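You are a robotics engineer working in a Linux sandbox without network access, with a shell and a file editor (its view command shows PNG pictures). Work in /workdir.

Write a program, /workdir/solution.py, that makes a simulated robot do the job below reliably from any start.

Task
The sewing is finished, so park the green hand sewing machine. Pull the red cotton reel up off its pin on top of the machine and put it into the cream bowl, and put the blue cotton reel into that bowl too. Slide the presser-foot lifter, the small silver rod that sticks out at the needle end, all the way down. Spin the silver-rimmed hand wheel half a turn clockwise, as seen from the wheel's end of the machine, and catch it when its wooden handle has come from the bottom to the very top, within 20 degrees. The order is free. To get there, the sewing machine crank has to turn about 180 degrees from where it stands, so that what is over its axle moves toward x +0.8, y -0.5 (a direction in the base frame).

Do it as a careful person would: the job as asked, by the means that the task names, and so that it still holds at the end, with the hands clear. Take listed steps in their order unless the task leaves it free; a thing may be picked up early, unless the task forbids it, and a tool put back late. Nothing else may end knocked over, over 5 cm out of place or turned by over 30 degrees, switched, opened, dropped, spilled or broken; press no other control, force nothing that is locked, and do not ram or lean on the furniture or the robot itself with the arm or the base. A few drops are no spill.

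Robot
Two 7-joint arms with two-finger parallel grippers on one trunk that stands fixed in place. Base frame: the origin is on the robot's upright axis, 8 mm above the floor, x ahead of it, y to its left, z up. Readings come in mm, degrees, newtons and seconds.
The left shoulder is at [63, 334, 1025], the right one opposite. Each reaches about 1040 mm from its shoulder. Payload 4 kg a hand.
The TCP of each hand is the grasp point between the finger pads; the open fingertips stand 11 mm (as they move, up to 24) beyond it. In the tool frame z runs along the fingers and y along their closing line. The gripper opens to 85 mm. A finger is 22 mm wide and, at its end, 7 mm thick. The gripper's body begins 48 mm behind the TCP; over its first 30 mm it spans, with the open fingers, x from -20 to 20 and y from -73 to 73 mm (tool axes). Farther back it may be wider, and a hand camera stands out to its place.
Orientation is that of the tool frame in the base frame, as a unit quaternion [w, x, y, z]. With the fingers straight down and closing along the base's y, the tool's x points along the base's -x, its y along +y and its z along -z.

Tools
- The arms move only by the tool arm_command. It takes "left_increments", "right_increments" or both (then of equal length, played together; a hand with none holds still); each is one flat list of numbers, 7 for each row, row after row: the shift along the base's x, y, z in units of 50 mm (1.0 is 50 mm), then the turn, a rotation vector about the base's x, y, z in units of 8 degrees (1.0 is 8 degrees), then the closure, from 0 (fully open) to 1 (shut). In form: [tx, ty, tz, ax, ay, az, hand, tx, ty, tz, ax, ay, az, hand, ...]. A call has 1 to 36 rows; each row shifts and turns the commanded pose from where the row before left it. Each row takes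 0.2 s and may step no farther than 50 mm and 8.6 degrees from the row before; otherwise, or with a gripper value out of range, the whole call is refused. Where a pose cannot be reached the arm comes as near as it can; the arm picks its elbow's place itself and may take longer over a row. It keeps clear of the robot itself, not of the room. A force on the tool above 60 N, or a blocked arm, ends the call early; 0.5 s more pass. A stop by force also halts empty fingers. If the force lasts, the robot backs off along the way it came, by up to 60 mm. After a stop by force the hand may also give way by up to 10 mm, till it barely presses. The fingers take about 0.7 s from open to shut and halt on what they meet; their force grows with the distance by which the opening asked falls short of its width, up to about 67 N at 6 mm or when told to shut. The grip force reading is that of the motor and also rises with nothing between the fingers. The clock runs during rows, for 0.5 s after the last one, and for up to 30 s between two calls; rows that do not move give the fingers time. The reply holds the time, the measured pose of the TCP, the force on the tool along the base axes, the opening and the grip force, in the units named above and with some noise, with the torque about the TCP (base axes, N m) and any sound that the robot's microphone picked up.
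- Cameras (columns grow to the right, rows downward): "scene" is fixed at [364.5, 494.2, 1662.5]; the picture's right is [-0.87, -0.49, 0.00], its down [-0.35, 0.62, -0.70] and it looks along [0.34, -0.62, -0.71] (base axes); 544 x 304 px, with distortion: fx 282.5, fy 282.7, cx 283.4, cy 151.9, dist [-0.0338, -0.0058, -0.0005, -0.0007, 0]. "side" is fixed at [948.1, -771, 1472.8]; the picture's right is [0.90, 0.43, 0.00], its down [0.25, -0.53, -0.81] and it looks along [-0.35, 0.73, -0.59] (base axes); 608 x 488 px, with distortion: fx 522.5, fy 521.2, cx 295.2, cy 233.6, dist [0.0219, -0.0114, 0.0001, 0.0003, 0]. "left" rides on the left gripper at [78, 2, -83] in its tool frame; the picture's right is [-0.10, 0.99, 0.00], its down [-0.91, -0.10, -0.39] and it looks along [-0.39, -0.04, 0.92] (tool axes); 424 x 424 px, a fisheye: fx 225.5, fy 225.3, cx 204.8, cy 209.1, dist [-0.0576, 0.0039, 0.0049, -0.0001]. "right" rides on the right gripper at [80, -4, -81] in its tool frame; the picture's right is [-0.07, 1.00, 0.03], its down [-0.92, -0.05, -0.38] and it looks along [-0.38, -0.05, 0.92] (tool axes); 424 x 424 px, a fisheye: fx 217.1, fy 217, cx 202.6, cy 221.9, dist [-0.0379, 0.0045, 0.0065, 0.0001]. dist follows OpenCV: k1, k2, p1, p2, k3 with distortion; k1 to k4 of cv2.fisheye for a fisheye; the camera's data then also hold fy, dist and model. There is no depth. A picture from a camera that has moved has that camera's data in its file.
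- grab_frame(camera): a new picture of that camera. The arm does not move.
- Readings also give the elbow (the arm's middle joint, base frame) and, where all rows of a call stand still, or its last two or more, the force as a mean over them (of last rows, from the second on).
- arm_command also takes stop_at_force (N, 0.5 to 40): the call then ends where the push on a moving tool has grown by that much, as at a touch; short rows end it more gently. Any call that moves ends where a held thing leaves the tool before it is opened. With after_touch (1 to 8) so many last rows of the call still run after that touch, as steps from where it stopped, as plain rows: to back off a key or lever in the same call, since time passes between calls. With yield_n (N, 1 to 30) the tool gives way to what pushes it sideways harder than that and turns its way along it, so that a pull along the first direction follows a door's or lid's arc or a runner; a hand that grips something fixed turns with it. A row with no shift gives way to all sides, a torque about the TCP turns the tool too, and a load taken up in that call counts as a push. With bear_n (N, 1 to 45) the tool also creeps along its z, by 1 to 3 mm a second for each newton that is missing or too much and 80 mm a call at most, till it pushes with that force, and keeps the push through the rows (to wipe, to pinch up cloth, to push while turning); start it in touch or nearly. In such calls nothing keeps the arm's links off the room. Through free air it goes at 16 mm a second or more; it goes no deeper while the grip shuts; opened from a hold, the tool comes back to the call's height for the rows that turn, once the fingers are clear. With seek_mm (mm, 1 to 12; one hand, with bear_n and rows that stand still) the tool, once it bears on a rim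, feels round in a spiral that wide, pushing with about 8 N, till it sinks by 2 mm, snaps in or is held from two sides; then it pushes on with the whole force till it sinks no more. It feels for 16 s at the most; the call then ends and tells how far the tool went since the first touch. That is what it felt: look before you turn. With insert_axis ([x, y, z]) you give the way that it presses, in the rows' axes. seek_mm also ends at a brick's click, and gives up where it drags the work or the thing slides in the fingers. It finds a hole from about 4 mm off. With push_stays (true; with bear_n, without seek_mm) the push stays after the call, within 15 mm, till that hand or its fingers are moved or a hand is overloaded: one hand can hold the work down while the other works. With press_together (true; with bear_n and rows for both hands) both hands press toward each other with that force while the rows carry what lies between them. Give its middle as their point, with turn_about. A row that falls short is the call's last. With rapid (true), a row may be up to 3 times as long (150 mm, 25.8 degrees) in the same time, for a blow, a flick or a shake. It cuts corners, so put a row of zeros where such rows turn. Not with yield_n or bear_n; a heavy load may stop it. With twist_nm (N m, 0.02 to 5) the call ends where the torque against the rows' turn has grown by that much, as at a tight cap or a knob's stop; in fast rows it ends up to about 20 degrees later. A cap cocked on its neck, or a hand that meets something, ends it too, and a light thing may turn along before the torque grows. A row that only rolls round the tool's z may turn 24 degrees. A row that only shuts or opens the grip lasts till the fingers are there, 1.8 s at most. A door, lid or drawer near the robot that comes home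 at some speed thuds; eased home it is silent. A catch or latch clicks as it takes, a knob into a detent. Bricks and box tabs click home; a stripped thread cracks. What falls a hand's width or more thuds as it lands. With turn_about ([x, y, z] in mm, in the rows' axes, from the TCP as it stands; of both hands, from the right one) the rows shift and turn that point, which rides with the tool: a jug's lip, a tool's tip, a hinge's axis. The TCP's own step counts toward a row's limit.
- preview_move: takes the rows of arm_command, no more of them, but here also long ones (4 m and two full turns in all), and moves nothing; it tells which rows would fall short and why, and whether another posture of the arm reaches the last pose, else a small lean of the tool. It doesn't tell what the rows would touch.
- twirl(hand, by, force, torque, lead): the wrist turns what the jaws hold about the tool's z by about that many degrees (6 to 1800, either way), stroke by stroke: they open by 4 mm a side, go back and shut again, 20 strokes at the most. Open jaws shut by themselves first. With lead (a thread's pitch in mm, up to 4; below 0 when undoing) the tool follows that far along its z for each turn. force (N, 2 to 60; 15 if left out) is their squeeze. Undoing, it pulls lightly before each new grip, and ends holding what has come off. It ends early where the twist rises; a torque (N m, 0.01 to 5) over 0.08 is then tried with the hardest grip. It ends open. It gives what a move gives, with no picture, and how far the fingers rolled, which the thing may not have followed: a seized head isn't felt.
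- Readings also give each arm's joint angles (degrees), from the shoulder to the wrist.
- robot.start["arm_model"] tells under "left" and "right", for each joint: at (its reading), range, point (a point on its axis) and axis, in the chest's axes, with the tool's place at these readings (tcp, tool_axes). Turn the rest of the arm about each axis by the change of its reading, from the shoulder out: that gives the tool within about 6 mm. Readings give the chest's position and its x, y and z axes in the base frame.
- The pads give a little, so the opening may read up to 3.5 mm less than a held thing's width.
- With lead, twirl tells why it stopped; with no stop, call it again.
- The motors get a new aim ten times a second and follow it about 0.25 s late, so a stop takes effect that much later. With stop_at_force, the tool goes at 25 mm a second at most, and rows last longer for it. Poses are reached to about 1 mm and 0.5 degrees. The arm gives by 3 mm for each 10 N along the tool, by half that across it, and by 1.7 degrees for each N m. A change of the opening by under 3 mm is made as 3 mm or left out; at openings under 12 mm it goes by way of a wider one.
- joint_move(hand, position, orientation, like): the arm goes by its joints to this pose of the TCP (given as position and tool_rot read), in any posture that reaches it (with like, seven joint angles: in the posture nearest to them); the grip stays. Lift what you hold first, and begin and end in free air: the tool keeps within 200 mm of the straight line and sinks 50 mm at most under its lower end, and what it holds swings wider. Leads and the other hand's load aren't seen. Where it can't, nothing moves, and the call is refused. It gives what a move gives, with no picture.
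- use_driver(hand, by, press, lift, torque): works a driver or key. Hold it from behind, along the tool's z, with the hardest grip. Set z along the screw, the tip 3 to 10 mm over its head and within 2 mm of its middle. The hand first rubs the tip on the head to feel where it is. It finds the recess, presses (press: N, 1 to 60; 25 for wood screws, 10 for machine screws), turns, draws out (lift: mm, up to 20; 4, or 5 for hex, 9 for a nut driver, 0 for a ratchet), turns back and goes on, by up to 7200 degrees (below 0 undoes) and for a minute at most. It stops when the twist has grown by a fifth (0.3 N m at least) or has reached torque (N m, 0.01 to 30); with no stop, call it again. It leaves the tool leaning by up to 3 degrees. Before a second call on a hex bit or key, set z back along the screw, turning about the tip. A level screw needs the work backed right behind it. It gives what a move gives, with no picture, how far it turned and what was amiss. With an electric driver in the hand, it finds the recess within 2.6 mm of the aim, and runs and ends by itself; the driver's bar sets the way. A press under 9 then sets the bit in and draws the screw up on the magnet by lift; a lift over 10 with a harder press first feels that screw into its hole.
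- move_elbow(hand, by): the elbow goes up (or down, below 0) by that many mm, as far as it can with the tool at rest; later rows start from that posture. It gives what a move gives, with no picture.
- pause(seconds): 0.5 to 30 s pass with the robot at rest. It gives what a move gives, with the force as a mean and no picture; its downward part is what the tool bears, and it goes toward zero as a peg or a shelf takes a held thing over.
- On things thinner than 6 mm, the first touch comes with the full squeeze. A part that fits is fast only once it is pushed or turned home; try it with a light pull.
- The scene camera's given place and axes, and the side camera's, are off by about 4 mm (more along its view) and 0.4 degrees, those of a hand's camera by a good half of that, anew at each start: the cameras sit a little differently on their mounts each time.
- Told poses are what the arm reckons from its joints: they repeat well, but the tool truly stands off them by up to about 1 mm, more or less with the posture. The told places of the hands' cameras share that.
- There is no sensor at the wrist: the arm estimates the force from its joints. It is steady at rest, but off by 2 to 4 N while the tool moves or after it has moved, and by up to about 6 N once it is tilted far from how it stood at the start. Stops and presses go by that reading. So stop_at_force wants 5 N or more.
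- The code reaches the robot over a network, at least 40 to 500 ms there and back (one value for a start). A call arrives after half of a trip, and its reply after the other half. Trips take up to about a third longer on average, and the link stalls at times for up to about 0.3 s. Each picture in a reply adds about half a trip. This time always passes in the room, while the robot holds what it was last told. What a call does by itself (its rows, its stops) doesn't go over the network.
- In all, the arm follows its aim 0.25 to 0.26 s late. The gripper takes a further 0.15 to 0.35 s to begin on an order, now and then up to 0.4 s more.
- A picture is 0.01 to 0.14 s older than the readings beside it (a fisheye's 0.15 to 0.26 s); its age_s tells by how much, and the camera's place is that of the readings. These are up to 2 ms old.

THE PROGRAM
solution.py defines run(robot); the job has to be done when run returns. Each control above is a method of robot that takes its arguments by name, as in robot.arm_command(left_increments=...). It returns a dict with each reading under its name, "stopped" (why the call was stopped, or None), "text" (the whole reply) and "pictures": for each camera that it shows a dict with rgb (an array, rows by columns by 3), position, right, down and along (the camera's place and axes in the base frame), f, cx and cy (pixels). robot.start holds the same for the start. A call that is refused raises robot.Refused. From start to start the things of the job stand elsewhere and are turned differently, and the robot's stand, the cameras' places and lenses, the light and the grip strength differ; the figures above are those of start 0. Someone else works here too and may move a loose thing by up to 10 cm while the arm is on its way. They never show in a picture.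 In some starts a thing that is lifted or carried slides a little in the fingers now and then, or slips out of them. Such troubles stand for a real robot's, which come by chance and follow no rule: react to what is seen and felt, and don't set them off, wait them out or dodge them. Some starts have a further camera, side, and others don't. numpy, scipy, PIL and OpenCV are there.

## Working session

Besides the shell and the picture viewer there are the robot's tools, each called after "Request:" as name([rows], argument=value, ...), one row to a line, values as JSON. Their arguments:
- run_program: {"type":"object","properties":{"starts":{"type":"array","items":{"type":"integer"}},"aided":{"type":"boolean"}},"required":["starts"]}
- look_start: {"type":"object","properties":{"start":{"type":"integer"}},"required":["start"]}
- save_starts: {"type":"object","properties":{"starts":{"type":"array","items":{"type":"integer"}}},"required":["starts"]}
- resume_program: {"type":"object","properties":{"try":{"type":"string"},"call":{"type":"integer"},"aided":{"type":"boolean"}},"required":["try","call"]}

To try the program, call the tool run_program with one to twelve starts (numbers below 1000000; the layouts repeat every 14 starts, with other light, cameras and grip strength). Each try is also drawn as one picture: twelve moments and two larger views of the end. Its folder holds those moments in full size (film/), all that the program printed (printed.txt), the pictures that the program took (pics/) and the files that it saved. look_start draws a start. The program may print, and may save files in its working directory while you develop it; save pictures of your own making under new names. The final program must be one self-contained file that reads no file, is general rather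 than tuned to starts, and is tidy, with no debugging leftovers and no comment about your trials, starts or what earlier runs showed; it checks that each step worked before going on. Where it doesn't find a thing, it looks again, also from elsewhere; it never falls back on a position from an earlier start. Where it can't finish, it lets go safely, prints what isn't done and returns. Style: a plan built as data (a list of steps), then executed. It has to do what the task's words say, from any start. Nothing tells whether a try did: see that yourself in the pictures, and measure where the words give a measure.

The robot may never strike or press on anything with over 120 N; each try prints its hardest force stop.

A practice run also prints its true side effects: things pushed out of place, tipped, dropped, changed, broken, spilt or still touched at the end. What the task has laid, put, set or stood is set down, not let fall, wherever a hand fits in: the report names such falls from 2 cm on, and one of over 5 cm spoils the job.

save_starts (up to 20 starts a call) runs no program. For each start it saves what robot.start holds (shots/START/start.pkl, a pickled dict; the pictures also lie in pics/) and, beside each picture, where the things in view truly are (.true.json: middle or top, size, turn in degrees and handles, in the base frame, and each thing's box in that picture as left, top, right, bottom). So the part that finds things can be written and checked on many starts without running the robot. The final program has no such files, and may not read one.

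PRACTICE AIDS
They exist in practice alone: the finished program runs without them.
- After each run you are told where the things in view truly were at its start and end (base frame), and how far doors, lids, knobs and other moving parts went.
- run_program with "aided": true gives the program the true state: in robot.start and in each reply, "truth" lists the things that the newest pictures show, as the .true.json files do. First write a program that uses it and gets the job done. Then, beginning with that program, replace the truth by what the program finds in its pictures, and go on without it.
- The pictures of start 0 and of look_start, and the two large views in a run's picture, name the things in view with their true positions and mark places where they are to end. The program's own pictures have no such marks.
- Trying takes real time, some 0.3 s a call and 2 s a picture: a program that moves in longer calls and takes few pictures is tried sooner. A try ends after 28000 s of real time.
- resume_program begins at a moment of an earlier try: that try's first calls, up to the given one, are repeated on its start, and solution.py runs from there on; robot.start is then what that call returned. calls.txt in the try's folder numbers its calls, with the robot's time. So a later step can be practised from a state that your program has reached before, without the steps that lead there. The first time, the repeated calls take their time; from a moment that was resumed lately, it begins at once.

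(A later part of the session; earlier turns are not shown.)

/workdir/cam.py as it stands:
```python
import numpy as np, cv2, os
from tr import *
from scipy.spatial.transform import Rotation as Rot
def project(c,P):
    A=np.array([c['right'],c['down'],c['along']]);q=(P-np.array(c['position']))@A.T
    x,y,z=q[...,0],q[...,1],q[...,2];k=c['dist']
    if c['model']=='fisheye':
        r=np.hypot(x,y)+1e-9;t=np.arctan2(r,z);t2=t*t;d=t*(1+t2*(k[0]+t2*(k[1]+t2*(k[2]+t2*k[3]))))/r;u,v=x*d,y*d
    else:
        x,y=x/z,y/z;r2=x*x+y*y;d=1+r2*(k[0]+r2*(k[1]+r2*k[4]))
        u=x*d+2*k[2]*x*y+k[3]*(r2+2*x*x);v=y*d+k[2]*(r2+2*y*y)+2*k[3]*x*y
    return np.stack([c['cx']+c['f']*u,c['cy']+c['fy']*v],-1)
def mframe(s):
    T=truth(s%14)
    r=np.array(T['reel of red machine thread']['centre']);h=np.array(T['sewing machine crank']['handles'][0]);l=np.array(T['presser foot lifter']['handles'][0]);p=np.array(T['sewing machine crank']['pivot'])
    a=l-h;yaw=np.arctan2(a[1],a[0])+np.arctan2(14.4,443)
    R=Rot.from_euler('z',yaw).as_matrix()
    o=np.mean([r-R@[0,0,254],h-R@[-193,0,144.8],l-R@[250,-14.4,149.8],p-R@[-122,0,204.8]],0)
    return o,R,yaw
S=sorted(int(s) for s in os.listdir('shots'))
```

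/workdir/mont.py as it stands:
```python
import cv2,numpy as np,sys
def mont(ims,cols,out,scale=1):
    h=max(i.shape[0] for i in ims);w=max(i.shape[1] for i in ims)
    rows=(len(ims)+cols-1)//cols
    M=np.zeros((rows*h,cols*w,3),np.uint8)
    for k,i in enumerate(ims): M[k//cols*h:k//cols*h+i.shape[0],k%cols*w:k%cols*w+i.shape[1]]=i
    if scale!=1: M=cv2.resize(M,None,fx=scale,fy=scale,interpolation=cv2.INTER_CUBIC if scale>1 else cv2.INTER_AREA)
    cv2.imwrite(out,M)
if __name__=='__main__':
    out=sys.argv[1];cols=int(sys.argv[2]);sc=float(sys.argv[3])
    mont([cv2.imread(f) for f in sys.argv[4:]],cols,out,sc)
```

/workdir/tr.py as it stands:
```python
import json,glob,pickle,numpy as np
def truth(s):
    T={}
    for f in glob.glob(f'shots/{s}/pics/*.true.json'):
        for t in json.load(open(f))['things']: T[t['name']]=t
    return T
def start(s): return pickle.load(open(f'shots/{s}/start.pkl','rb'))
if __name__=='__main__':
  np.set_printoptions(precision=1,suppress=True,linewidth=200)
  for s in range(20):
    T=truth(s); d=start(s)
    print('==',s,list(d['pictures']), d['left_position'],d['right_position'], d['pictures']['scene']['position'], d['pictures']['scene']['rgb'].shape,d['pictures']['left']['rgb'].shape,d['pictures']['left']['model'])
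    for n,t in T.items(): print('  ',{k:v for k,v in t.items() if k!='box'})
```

```bash
cd /workdir; head -34 runs/005_start12/printed.txt; P=runs/005_start12/pics; ls $P/0[0-9][0-9]_left.png | tr '\n' ' '; python3 mont.py v/a.png 4 1 $(ls $P/*_left.png | tail -n +2 | sed '8,9d')
```

```text
jm 7.4 None [ 40.2 241.2 494.1] [45.4, -20.6, 34.4, 83.8, 20.4, 91.7, -19.7]
  pic left t None crank 0.0 lifter 0.2
jm 14.7 None [ 40.1  95.5 493.8] [157.5, -24.5, 170.7, 35.5, 4.2, 117.2, 2.7]
  pic left t None crank 0.0 lifter 0.2
jm 20.6 None [259.4 230.8 407.2] [55.4, -19.8, 113.8, 82.7, -18.5, 87.3, 87.9]
  pic left t None crank 0.0 lifter 0.2
jm 27.8 None [-160.5  233.2  407.8] [98.5, 48.4, 123.4, 90.3, -23.0, 84.7, -32.5]
  pic left t None crank 0.0 lifter 0.2
jm 33.4 None [-199.8   40.3  379.9] [94.8, 33.9, 94.4, 119.6, 18.5, -3.2, 35.5]
  pic left t None crank 0.0 lifter 0.2
t 35.8 left at [-200.4   65.7  168.5] err 0.6 F [-5.4 -0.8  1.3] w 85.2 q [80.5, 63.7, 71.2, 135.6, -4.7, -33.3, 27.4]
  pic left t None crank 0.0 lifter 0.2
grip 0.5 42.3 0.0 [-5.7 -0.3  2. ]
t 39.7 left at [-200.4    0.1  145.6] err 0.7 F [-5.2  0.3 -0.7] w 42.3 q [70.0, 67.0, 67.4, 126.9, -3.3, -34.6, 26.5]
grip 0.8352941176470589 17.2 31.7 [-4.9  0.2  0.4]
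t 44.0 left at [-200.2   39.7  161.2] err 3.0 F [-0.3 -8.8 -4.2] w 17.2 q [23.6, 28.0, 10.0, 99.5, 14.4, 31.6, 50.0]
grip 0.55 38.8 0.1 [ 0.7 -2.1 -0.7]
t 48.0 left at [-200.6   45.6  164.6] err 3.8 F [-5.   0.2 -0.2] w 38.8 q [78.1, 67.6, 74.3, 133.7, 4.2, -35.4, 17.5]
  pic left t None crank 41.0 lifter 0.2
grip 0.8352941176470589 17.2 31.8 [-4.8  3.3  1.1]
t 53.0 left at [-199.9   62.   202.2] err 3.4 F [-3.1  3.4 -8.6] w 17.2 q [30.3, 23.2, 17.0, 99.1, 9.1, 37.7, 54.5]
grip 0.55 38.8 0.0 [-1.5 -1.1 -1.4]
t 57.4 left at [-201.4   61.1  207.2] err 2.8 F [-4.8  4.7 -7.9] w 39.3 q [83.5, 63.5, 82.0, 134.8, 13.1, -31.2, 14.0]
  pic left t None crank 80.2 lifter 0.3
grip 0.8352941176470589 17.2 32.6 [-3.8  6.1 -0.7]
t 62.0 left at [-201.    44.9  246.9] err 2.7 F [-0.9 14.7  2.1] w 17.2 q [30.8, 22.4, 20.0, 91.4, 4.9, 45.8, 60.2]
grip 0.55 38.8 0.1 [-0.6 -0.4  0.5]
t 66.4 left at [-199.    35.4  251.1] err 8.0 F [-5.5 -0.7 -0.3] w 38.8 q [81.7, 55.0, 83.4, 130.0, 14.8, -25.6, 20.3]
  pic left t None crank 132.1 lifter 0.4
grip 0.8352941176470589 16.8 32.4 [-8.6  0.  -7. ]
t 71.6 left at [-198.6    2.2  262.1] err 3.9 F [ -2.5   3.7 -10.9] w 16.8 q [27.7, 26.2, 21.2, 82.8, 0.9, 49.9, 65.6]
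grip 0.55 38.4 0.2 [-1.2 -0.5  1. ]
t 76.0 left at [-201.6   -1.3  270.7] err 6.1 F [-5.2 -0.6  0.1] w 38.4 q [76.5, 50.9, 81.2, 124.1, 17.5, -23.4, 22.5]
  pic left t None crank 176.4 lifter 0.5
runs/005_start12/pics/000_left.png runs/005_start12/pics/003_left.png runs/005_start12/pics/006_left.png runs/005_start12/pics/009_left.png runs/005_start12/pics/012_left.png runs/005_start12/pics/015_left.png runs/005_start12/pics/017_left.png runs/005_start12/pics/026_left.png runs/005_start12/pics/032_left.png runs/005_start12/pics/039_left.png runs/005_start12/pics/045_left.png runs/005_start12/pics/049_left.png runs/005_start12/pics/053_left.png runs/005_start12/pics/055_left.png runs/005_start12/pics/059_left.png runs/005_start12/pics/072_left.png runs/005_start12/pics/075_left.png runs/005_start12/pics/078_left.png 
```

View /workdir/v/a.png

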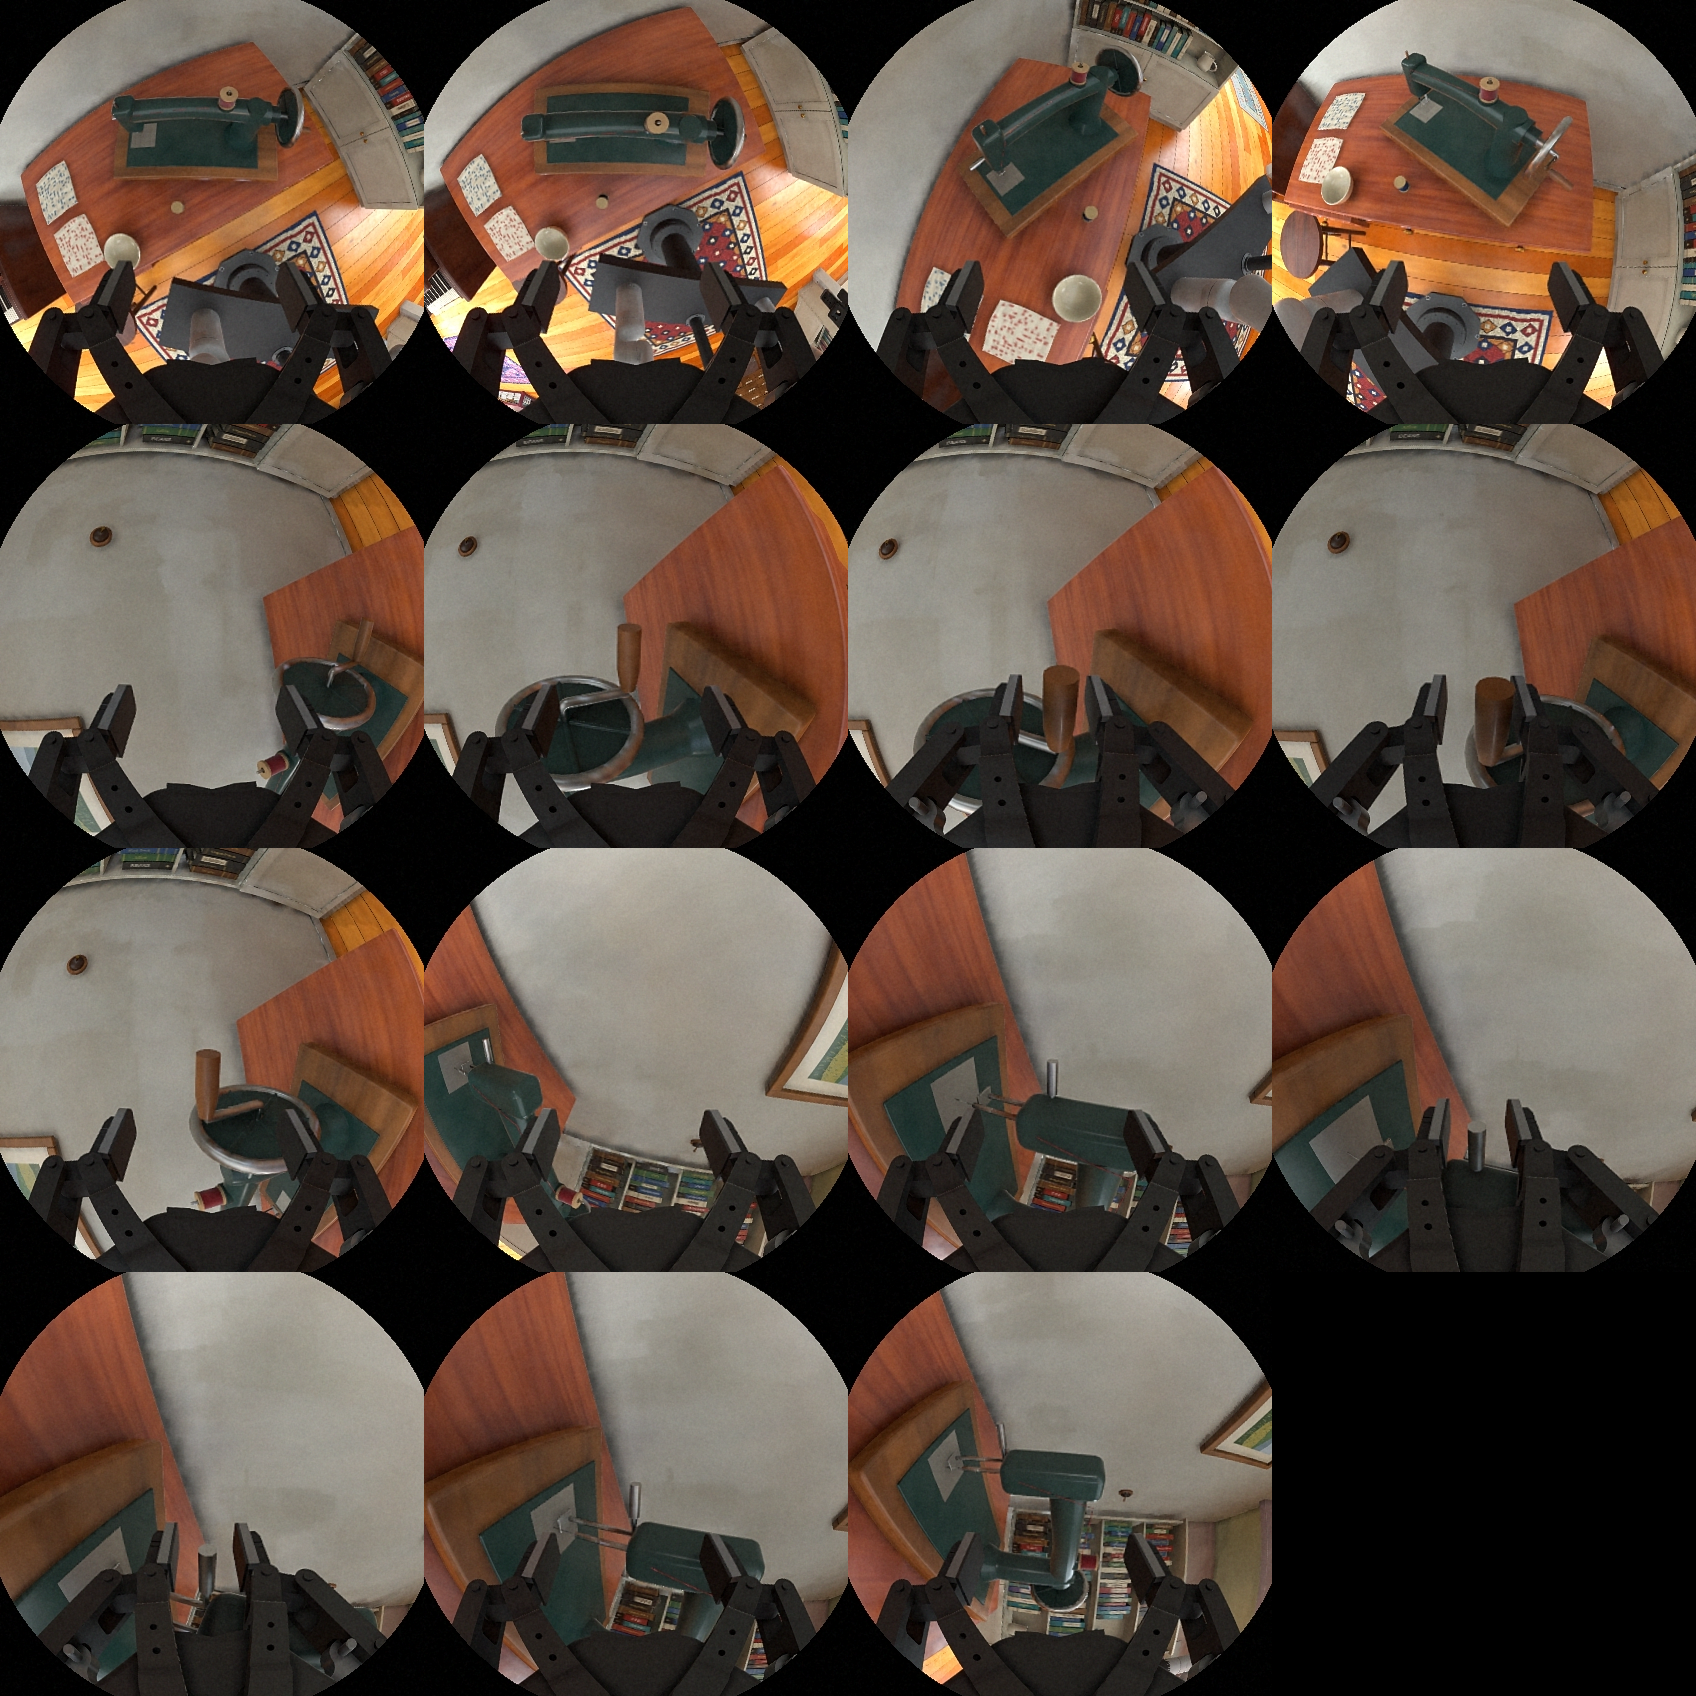

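```bash
cd /workdir; cat > ov.py <<'E'
from cam import *
from mont import mont
import json,itertools
def load(f):
    c=json.load(open(f[:-4]+'.json'));c={k:(np.array(v) if isinstance(v,list) else v) for k,v in c.items()};c['rgb']=cv2.imread(f)[...,::-1].copy();return c
def virt(c,t,half,n=760,up=(0,0,1)):
    a=t-c['position'];d=np.linalg.norm(a);a/=d;r=np.cross(a,up);r/=np.linalg.norm(r);dn=np.cross(a,r);f=n/2*d/half
    v=dict(position=c['position'],right=r,down=dn,along=a,f=f,fy=f,cx=n/2,cy=n/2,dist=np.zeros(5),model='radial')
    U,V=np.meshgrid((np.arange(n)-n/2)/f,(np.arange(n)-n/2)/f)
    uv=project(c,c['position']+a+U[...,None]*r+V[...,None]*dn).astype(np.float32)
    v['rgb']=cv2.remap(c['rgb'],uv[...,0],uv[...,1],cv2.INTER_CUBIC);return v
def ring(c,ax,r,n=24):
    t=np.linspace(0,2*np.pi,n,endpoint=False);P=np.tile(np.array(c,float),(n,1));P[:,(ax+1)%3]+=r*np.cos(t);P[:,(ax+2)%3]+=r*np.sin(t);return P
BALL=np.array([v for v in itertools.product((-1,0,1),repeat=3) if any(v)],float);BALL/=np.linalg.norm(BALL,axis=1)[:,None]
def rnd(P,r): return (P[:,None]+r*BALL).reshape(-1,3)
def box(lo,hi,r=0):
    P=np.array(list(itertools.product(*zip(np.array(lo)+r,np.array(hi)-r))),float);return rnd(P,r) if r else P
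def cyl(a,b,ax,r,r2=None): return np.vstack([ring(a,ax,r),ring(b,ax,r2 or r)])
PARTS=dict(bed=box([-111,-90,50],[249,90,51]),plate=box([169,-35,51],[239,35,52]),base=box([-171,-120,0],[289,120,50],5),
 col=cyl([-61,0,60],[-61,0,235],2,32,22),foot=cyl([-61,0,51],[-61,0,70],2,42,32),arm=box([-85,-18,180],[215,18,230],12),head=box([188,-22,118],[230,22,243],10),
 wheel=rnd(ring([-131,0,205],0,60),6),handle=cyl([-165,0,145],[-222,0,145],0,9.5),rod=cyl([235,-14,150],[265,-14,150],0,5.5),reel=cyl([0,0,236],[0,0,272],2,16),crank=cyl([-160,0,145],[-160,0,205],2,4))
def draw(v,o,R,parts=PARTS):
    im=(255*(v['rgb'][...,::-1]/255.)**.7).astype(np.uint8).copy()
    for n,P in parts.items():
        uv=project(v,P@R.T+o);h=cv2.convexHull((uv*16).astype(np.int32));cv2.polylines(im,[h],True,(0,255,255),1,cv2.LINE_AA,4)
    return im
if __name__=='__main__':
    o,R,_=mframe(12);P='runs/005_start12/pics/%03d_left.png';ims=[]
    for k,t,h,up in ((6,[20,0,150],290,R@[0,-1,0]),(3,[20,0,150],290,(0,0,1)),(55,[225,0,140],130,(0,0,1)),(78,[190,0,150],140,(0,0,1)),(17,[-140,0,170],130,(0,0,1))):
        ims.append(draw(virt(load(P%k),o+R@t,h,up=up,n=640),o,R))
    o,R,_=mframe(0);ims.append(draw(virt(start(0)['pictures']['side'],o+R@[0,0,150],240,n=640),o,R))
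    mont(ims,3,'v/a.png')
E
python3 ov.py
```

```text
(no output)
```

View /workdir/v/a.png

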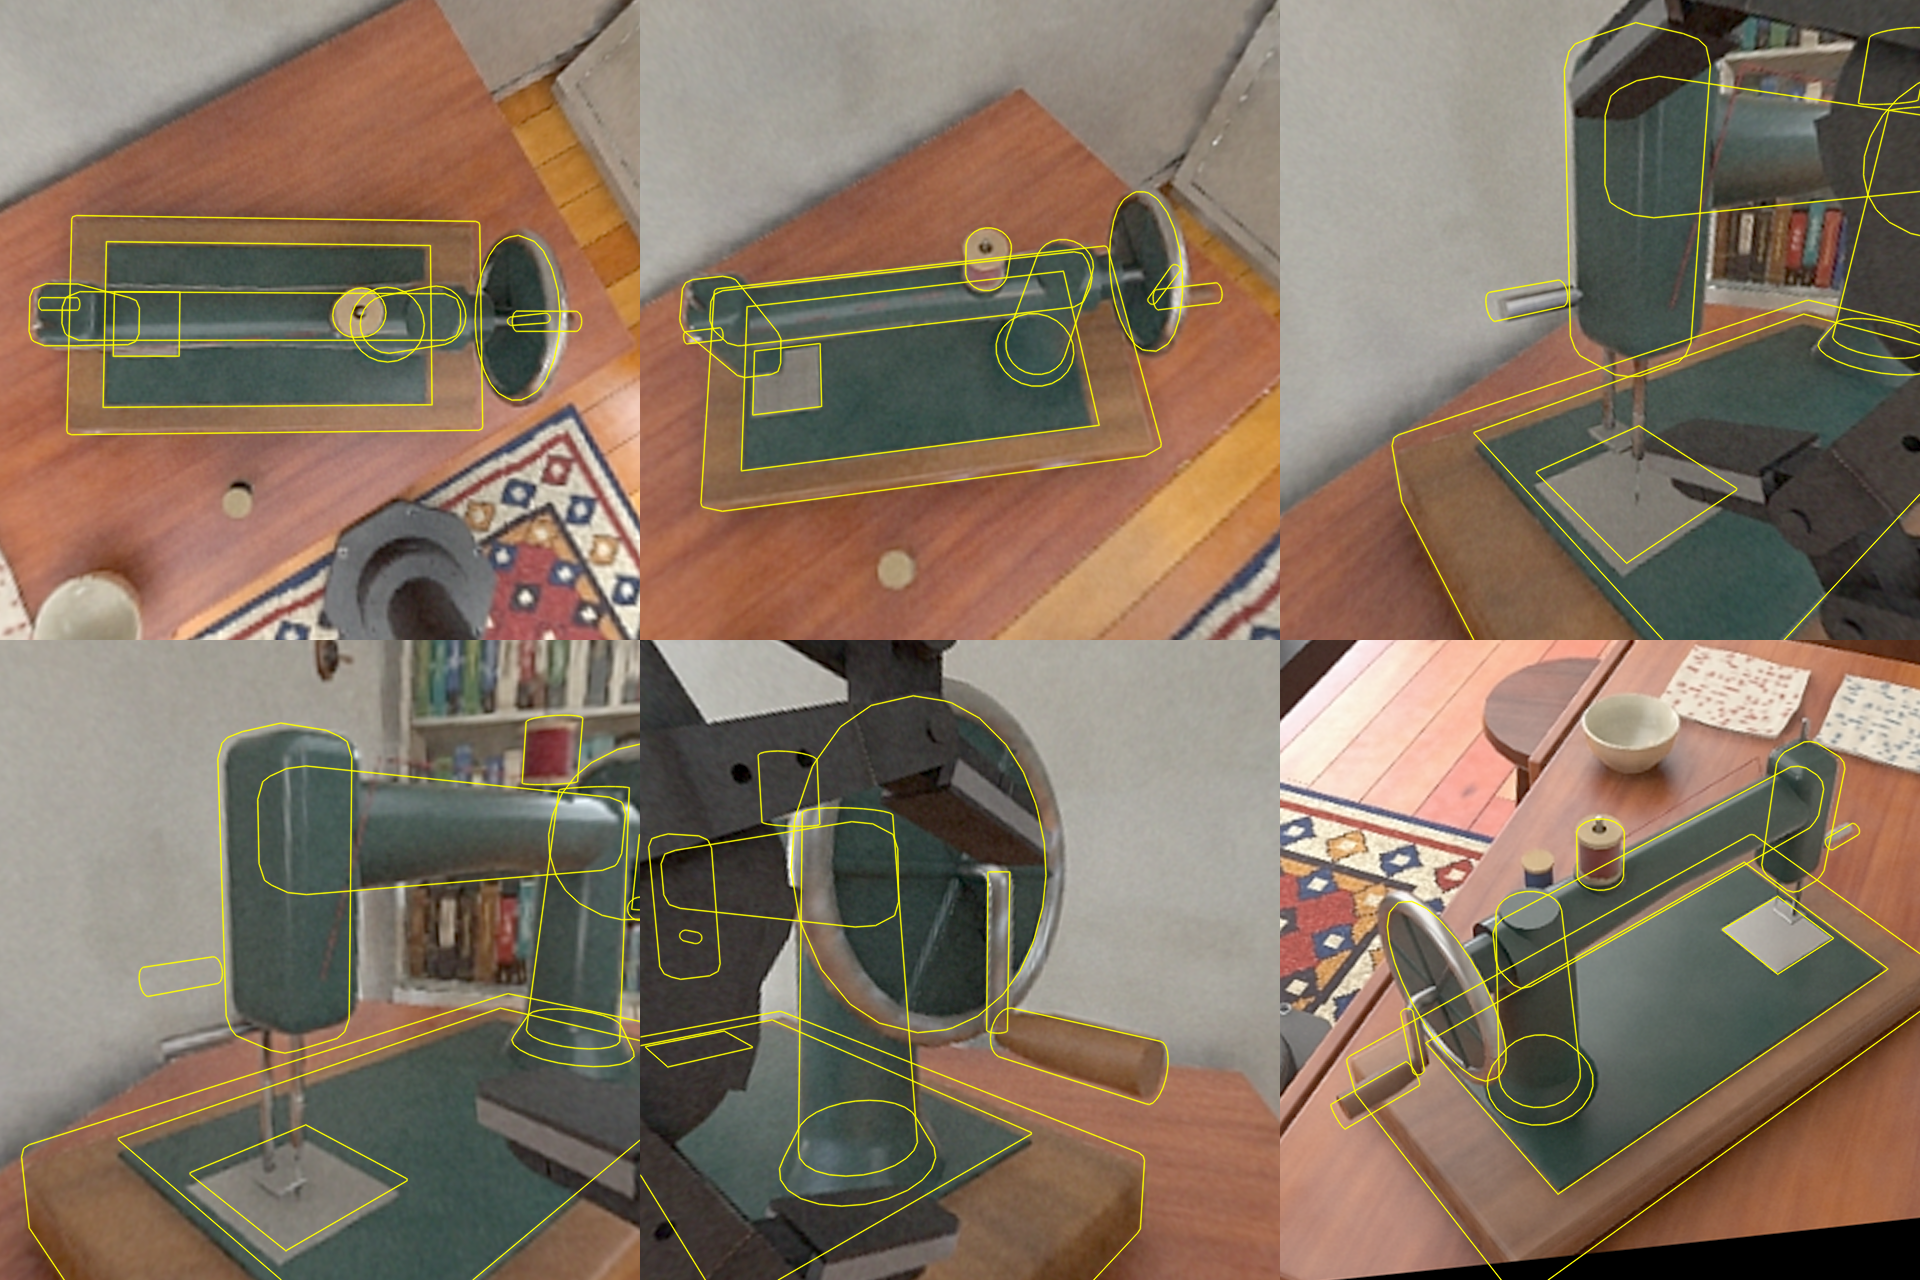

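```bash
cd /workdir; python3 -c "import matplotlib; print(matplotlib.__version__)"; cat > cs.py <<'E'
from ov import *
crops=[]
for s in S[:48]:
    o,R,_=mframe(s);T=truth(s%14);P=start(s)['pictures']
    for n,h in (('reel of red machine thread',45),('cotton reel',45),('sugar basin',80)):
        for c in (('side','scene','left')[s%3],):
            crops.append(virt(P[c],np.array(T[n]['centre']),h,n=100)['rgb'][...,::-1])
mont(crops,18,'v/a.png')
E
python3 cs.py
```

```text
Traceback (most recent call last):
  File "<string>", line 1, in <module>
    import matplotlib; print(matplotlib.__version__)
    ^^^^^^^^^^^^^^^^^
ModuleNotFoundError: No module named 'matplotlib'
```

View /workdir/v/a.png

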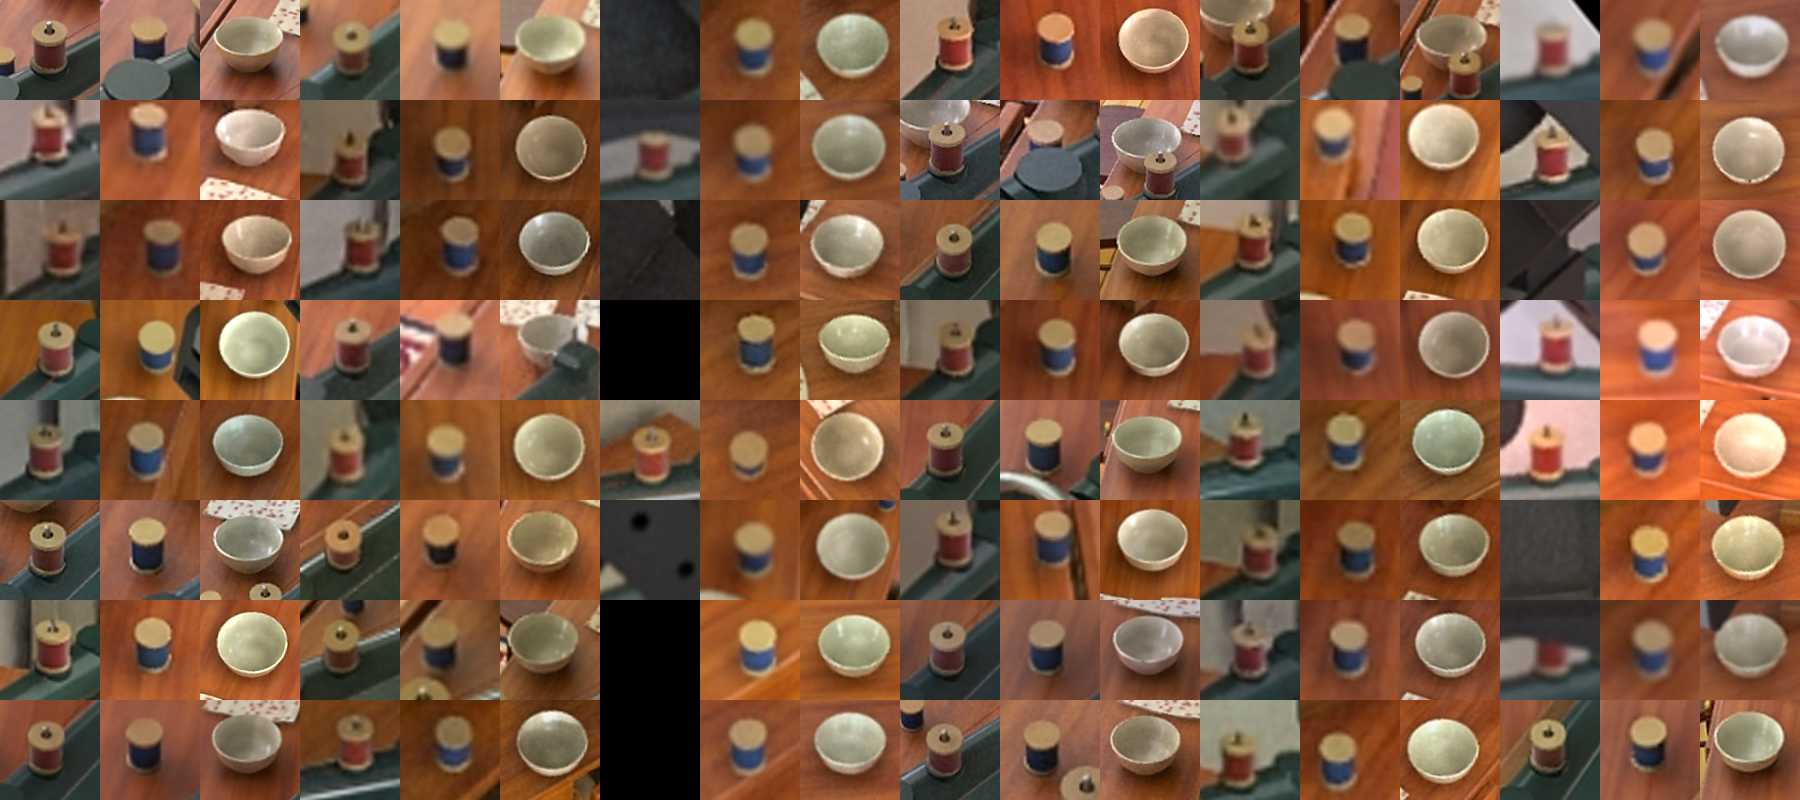

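```bash
cd /workdir; mkdir -p src; cat > src/a_geometry.py <<'E'
"""Park the green hand sewing machine.

Both cotton reels go into the bowl, the presser-foot lifter goes down and the hand wheel is
turned until its handle is on top. PLAN, at the end of the file, lists the steps.

Lengths are in mm. The machine's own frame lies on the desk under the reel pin: x runs along
the axle toward the needle end, z is up.
"""
import itertools
from dataclasses import dataclass, field, replace
from functools import cached_property

import cv2
import numpy as np
from scipy.ndimage import map_coordinates
from scipy.spatial.transform import Rotation

# ---------------------------------------------------------------------------------- geometry

X, Y, Z = np.eye(3)


def norm(v):
    return np.linalg.norm(v, axis=-1)


def unit(v):
    v = np.asarray(v, float)
    return v / (norm(v)[..., None] + 1e-12)


def level(v):
    return np.asarray(v, float) * (1, 1, 0)


def at_height(point, z):
    return np.array([point[0], point[1], z])


def heading(degrees):
    return np.array([np.cos(np.radians(degrees)), np.sin(np.radians(degrees)), 0.0])


def bearing(v):
    return np.degrees(np.arctan2(v[1], v[0]))


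def wrap(degrees):
    return (degrees + 180) % 360 - 180


def turn(axis, degrees):
    return Rotation.from_rotvec(np.radians(degrees) * np.asarray(axis)).as_matrix()


def rotation_vector(matrix):
    return Rotation.from_matrix(matrix).as_rotvec()


def frame(z, x):
    """The rotation with this z axis whose x axis is as near to x as it can be."""
    z = unit(z)
    y = unit(np.cross(z, x))
    return np.column_stack([np.cross(y, z), y, z])


def frame_about(z):
    return frame(z, np.eye(3)[np.argmin(np.abs(z))])


def leaning_hand(azimuth, tilt):
    """Fingers down and closing level, then swung by tilt toward the camera's side, azimuth."""
    out, tilt = heading(azimuth), np.radians(tilt)
    return frame(np.sin(tilt) * out - np.cos(tilt) * Z, np.cos(tilt) * out + np.sin(tilt) * Z)


def ring(centre, axis, radius, count=24):
    t = np.linspace(0, 2 * np.pi, count, endpoint=False)
    return np.asarray(centre) + radius * np.column_stack([np.cos(t), np.sin(t)]) @ frame_about(axis).T[:2]


def cone(a, b, radius_a, radius_b):
    """Corner points of a round solid from a to b."""
    axis = np.subtract(b, a)
    return np.vstack([ring(a, axis, radius_a), ring(b, axis, radius_b)])


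def block(low, high, rounding=0.0):
    """Corner points of a box with rounded edges."""
    corners = np.array(list(itertools.product(*zip(np.add(low, rounding), np.subtract(high, rounding)))))
    if not rounding:
        return corners
    ball = unit([v for v in itertools.product((-1, 0, 1), repeat=3) if any(v)])
    return (corners[:, None] + rounding * ball).reshape(-1, 3)


def outside_by(excess):
    """Signed distance to a solid, from how far a point exceeds each of its extents."""
    return norm(np.maximum(excess, 0)) + np.minimum(excess.max(-1), 0)


def box_distance(points, low, high):
    return outside_by(np.maximum(np.subtract(low, points), points - high))


def cylinder_distance(points, centre, axis, radius, length):
    offset = points - centre
    along = offset @ axis
    across = norm(offset - along[..., None] * axis)
    return outside_by(np.stack([across - radius, np.abs(along) - length / 2], -1))


E
cat > src/d_arm.py <<'E'
# -------------------------------------------------------------------------------- kinematics

HANDS = ("left", "right")
FULL_OPENING = 85.0
CAMERA_ON_TOOL = np.array([79.0, 0.0, -82.0])
FINGER_REACH = 24.0
LINK_RADIUS = 55.0


def hand_spheres(opening):
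    """Rows of x, y, z and radius in the tool frame that cover gripper, camera and wrist."""
    half = opening / 2
    side = [(x, half + 3.5, z, 4.5) for x in (-7, 0, 7) for z in (19.5, 10, 0, -10)]
    side += [(x, half + 10, -24, 9) for x in (-6, 6)]
    side += [(x, 0.8 * half + 20, -42, 13) for x in (-7, 7)]
    side += [(0, 0.4 * half + 36, -64, 20), (0, 16, -68, 20), (0, 30, -95, 32), (52, 22, -150, 32)]
    middle = [(0, 0, -115, 42), (79, 0, -92, 28), (-45, 0, -125, 22)]
    middle += [(0, 0, -z, 50) for z in (160, 210, 260, 310)]
    return np.array(side + [(x, -y, z, r) for x, y, z, r in side] + middle, float)


class Arm:
    """Kinematics of one arm, for many postures (rows of seven angles in radians) at once."""

    LEVER = 300.0

    def __init__(self, start, hand):
        model = start["arm_model"][hand]
        chest, axes = np.array(start["chest position"]), np.array(start["chest axes"])
        self.rest = np.radians(model["at"])
        self.low, self.high = np.radians(model["range"]).T
        self.points = chest + np.array(model["point"]) @ axes
        self.axes = unit(np.array(model["axis"]) @ axes)
        self.tcp = chest + np.array(model["tcp"]) @ axes
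        self.tool = (np.array(model["tool_axes"]) @ axes).T
        self.shoulder = self.points[1]

    def forward(self, q):
        """Tool places and rotations, with the joints' points and axes."""
        rot, shift = np.tile(np.eye(3), (len(q), 1, 1)), np.zeros((len(q), 3))
        points, axes = [], []
        for point, axis, angle in zip(self.points, self.axes, (q - self.rest).T):
            points.append(rot @ point + shift)
            axes.append(rot @ axis)
            rot = rot @ Rotation.from_rotvec(angle[:, None] * axis).as_matrix()
            shift = points[-1] - rot @ point
        return rot @ self.tcp + shift, rot @ self.tool, np.stack(points, 1), np.stack(axes, 1)

    def solve(self, q, places, rotations, steps, keep_swivel=False):
        """Postures near q that reach the poses, and how far they miss them."""
        for step in range(steps + 1):
            tcp, tool, points, axes = self.forward(q)
            error = np.hstack([(places - tcp) / self.LEVER,
                               rotation_vector(rotations @ tool.transpose(0, 2, 1))])
            if step == steps:
                return q, norm(error) * self.LEVER
            effect = np.concatenate([np.cross(axes, tcp[:, None] - points) / self.LEVER, axes], -1)
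            if keep_swivel:
                effect[:, 2] = 0
            gram = effect.transpose(0, 2, 1) @ effect + 1e-3 * np.eye(6)
            change = (effect @ np.linalg.solve(gram, error[..., None]))[..., 0]
            q = q + change / np.maximum(1, np.abs(change).max(1, keepdims=True) / 0.6)

    def postures(self, places, rotations, swivel):
        """Elbow-up postures for the poses, with the upper arm rolled by swivel."""
        wrist = places - self.LEVER * rotations[..., 2] - self.shoulder
        q = np.tile(np.radians([0, 25, swivel, 90, 0, 60, 0]), (len(places), 1))
        q[:, 0] = np.arctan2(wrist[:, 1], wrist[:, 0]) * np.sign(self.axes[0, 2])
        q, _ = self.solve(q, places, rotations, 22, keep_swivel=True)
        return np.radians(wrap(np.degrees(q)))

    def margin(self, q):
        return np.degrees(np.minimum(q - self.low, self.high - q).min(-1))

    def links(self, q):
        """Points along upper arm and forearm."""
        points = self.forward(q)[2]
        shares = np.linspace(0, 1, 5)[:, None]
        return np.concatenate([points[:, None, a] * (1 - shares) + points[:, None, b] * shares
                               for a, b in ((1, 3), (3, 5))], 1)


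E
cat src/a_geometry.py src/d_arm.py > kin.py; cat > t1.py <<'E'
from kin import *
from cam import mframe,start
np.set_printoptions(precision=1,suppress=True,linewidth=200)
def test(s,h,q,wps):
    o,R,_=mframe(s);A=Arm(start(s),h);q=np.radians([q])
    print((A.forward(q)[0][0]-o)@R)
    for p,r in wps:
        q,e=A.solve(q,(o+R@p)[None],(R@r)[None],4)
    print(np.degrees(q),e)
def hand(phi): phi=np.radians(phi);return frame([0,-np.cos(phi),-np.sin(phi)],[-1,0,0])
def P(a): a=np.radians(a);return np.array([-200,60*np.sin(a),205-60*np.cos(a)])
test(12,'left',[70,67,67.4,126.9,-3.3,-34.6,26.5],[(P(d),hand(20+d)) for d in range(1,46)]);print([23.6, 28.0, 10.0, 99.5, 14.4, 31.6, 50.0])
test(12,'left',[23.6, 28.0, 10.0, 99.5, 14.4, 31.6, 50.0],[(P(45),hand(65-d)) for d in range(1,46)]);print([78.1, 67.6, 74.3, 133.7, 4.2, -35.4, 17.5])
test(0,'right',[25.9, 7.6, -0.3, 123.2, 83.4, 48.2, 150.2],[(np.array([-197,140,330])*(1-t)+t*np.array([-197,70,185]),hand(30)) for t in np.linspace(0,1,20)]);print([19.7, 31.4, 5.2, 127.3, 119.3, 45.2, 109.7])
E
python3 t1.py
```

```text
[-200.8    0.5  146.3]
[[ 24.4  27.7  11.1 100.   13.   31.4  51. ]] [0.]
[23.6, 28.0, 10.0, 99.5, 14.4, 31.6, 50.0]
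[-200.2   39.6  162.6]
[[ 77.6  67.4  73.3 132.9   2.6 -34.3  19.1]] [0.]
[78.1, 67.6, 74.3, 133.7, 4.2, -35.4, 17.5]
[-195.2  140.2  329.8]
[[ 17.5  31.4   2.3 127.3 118.9  46.5 110.9]] [0.]
[19.7, 31.4, 5.2, 127.3, 119.3, 45.2, 109.7]
```

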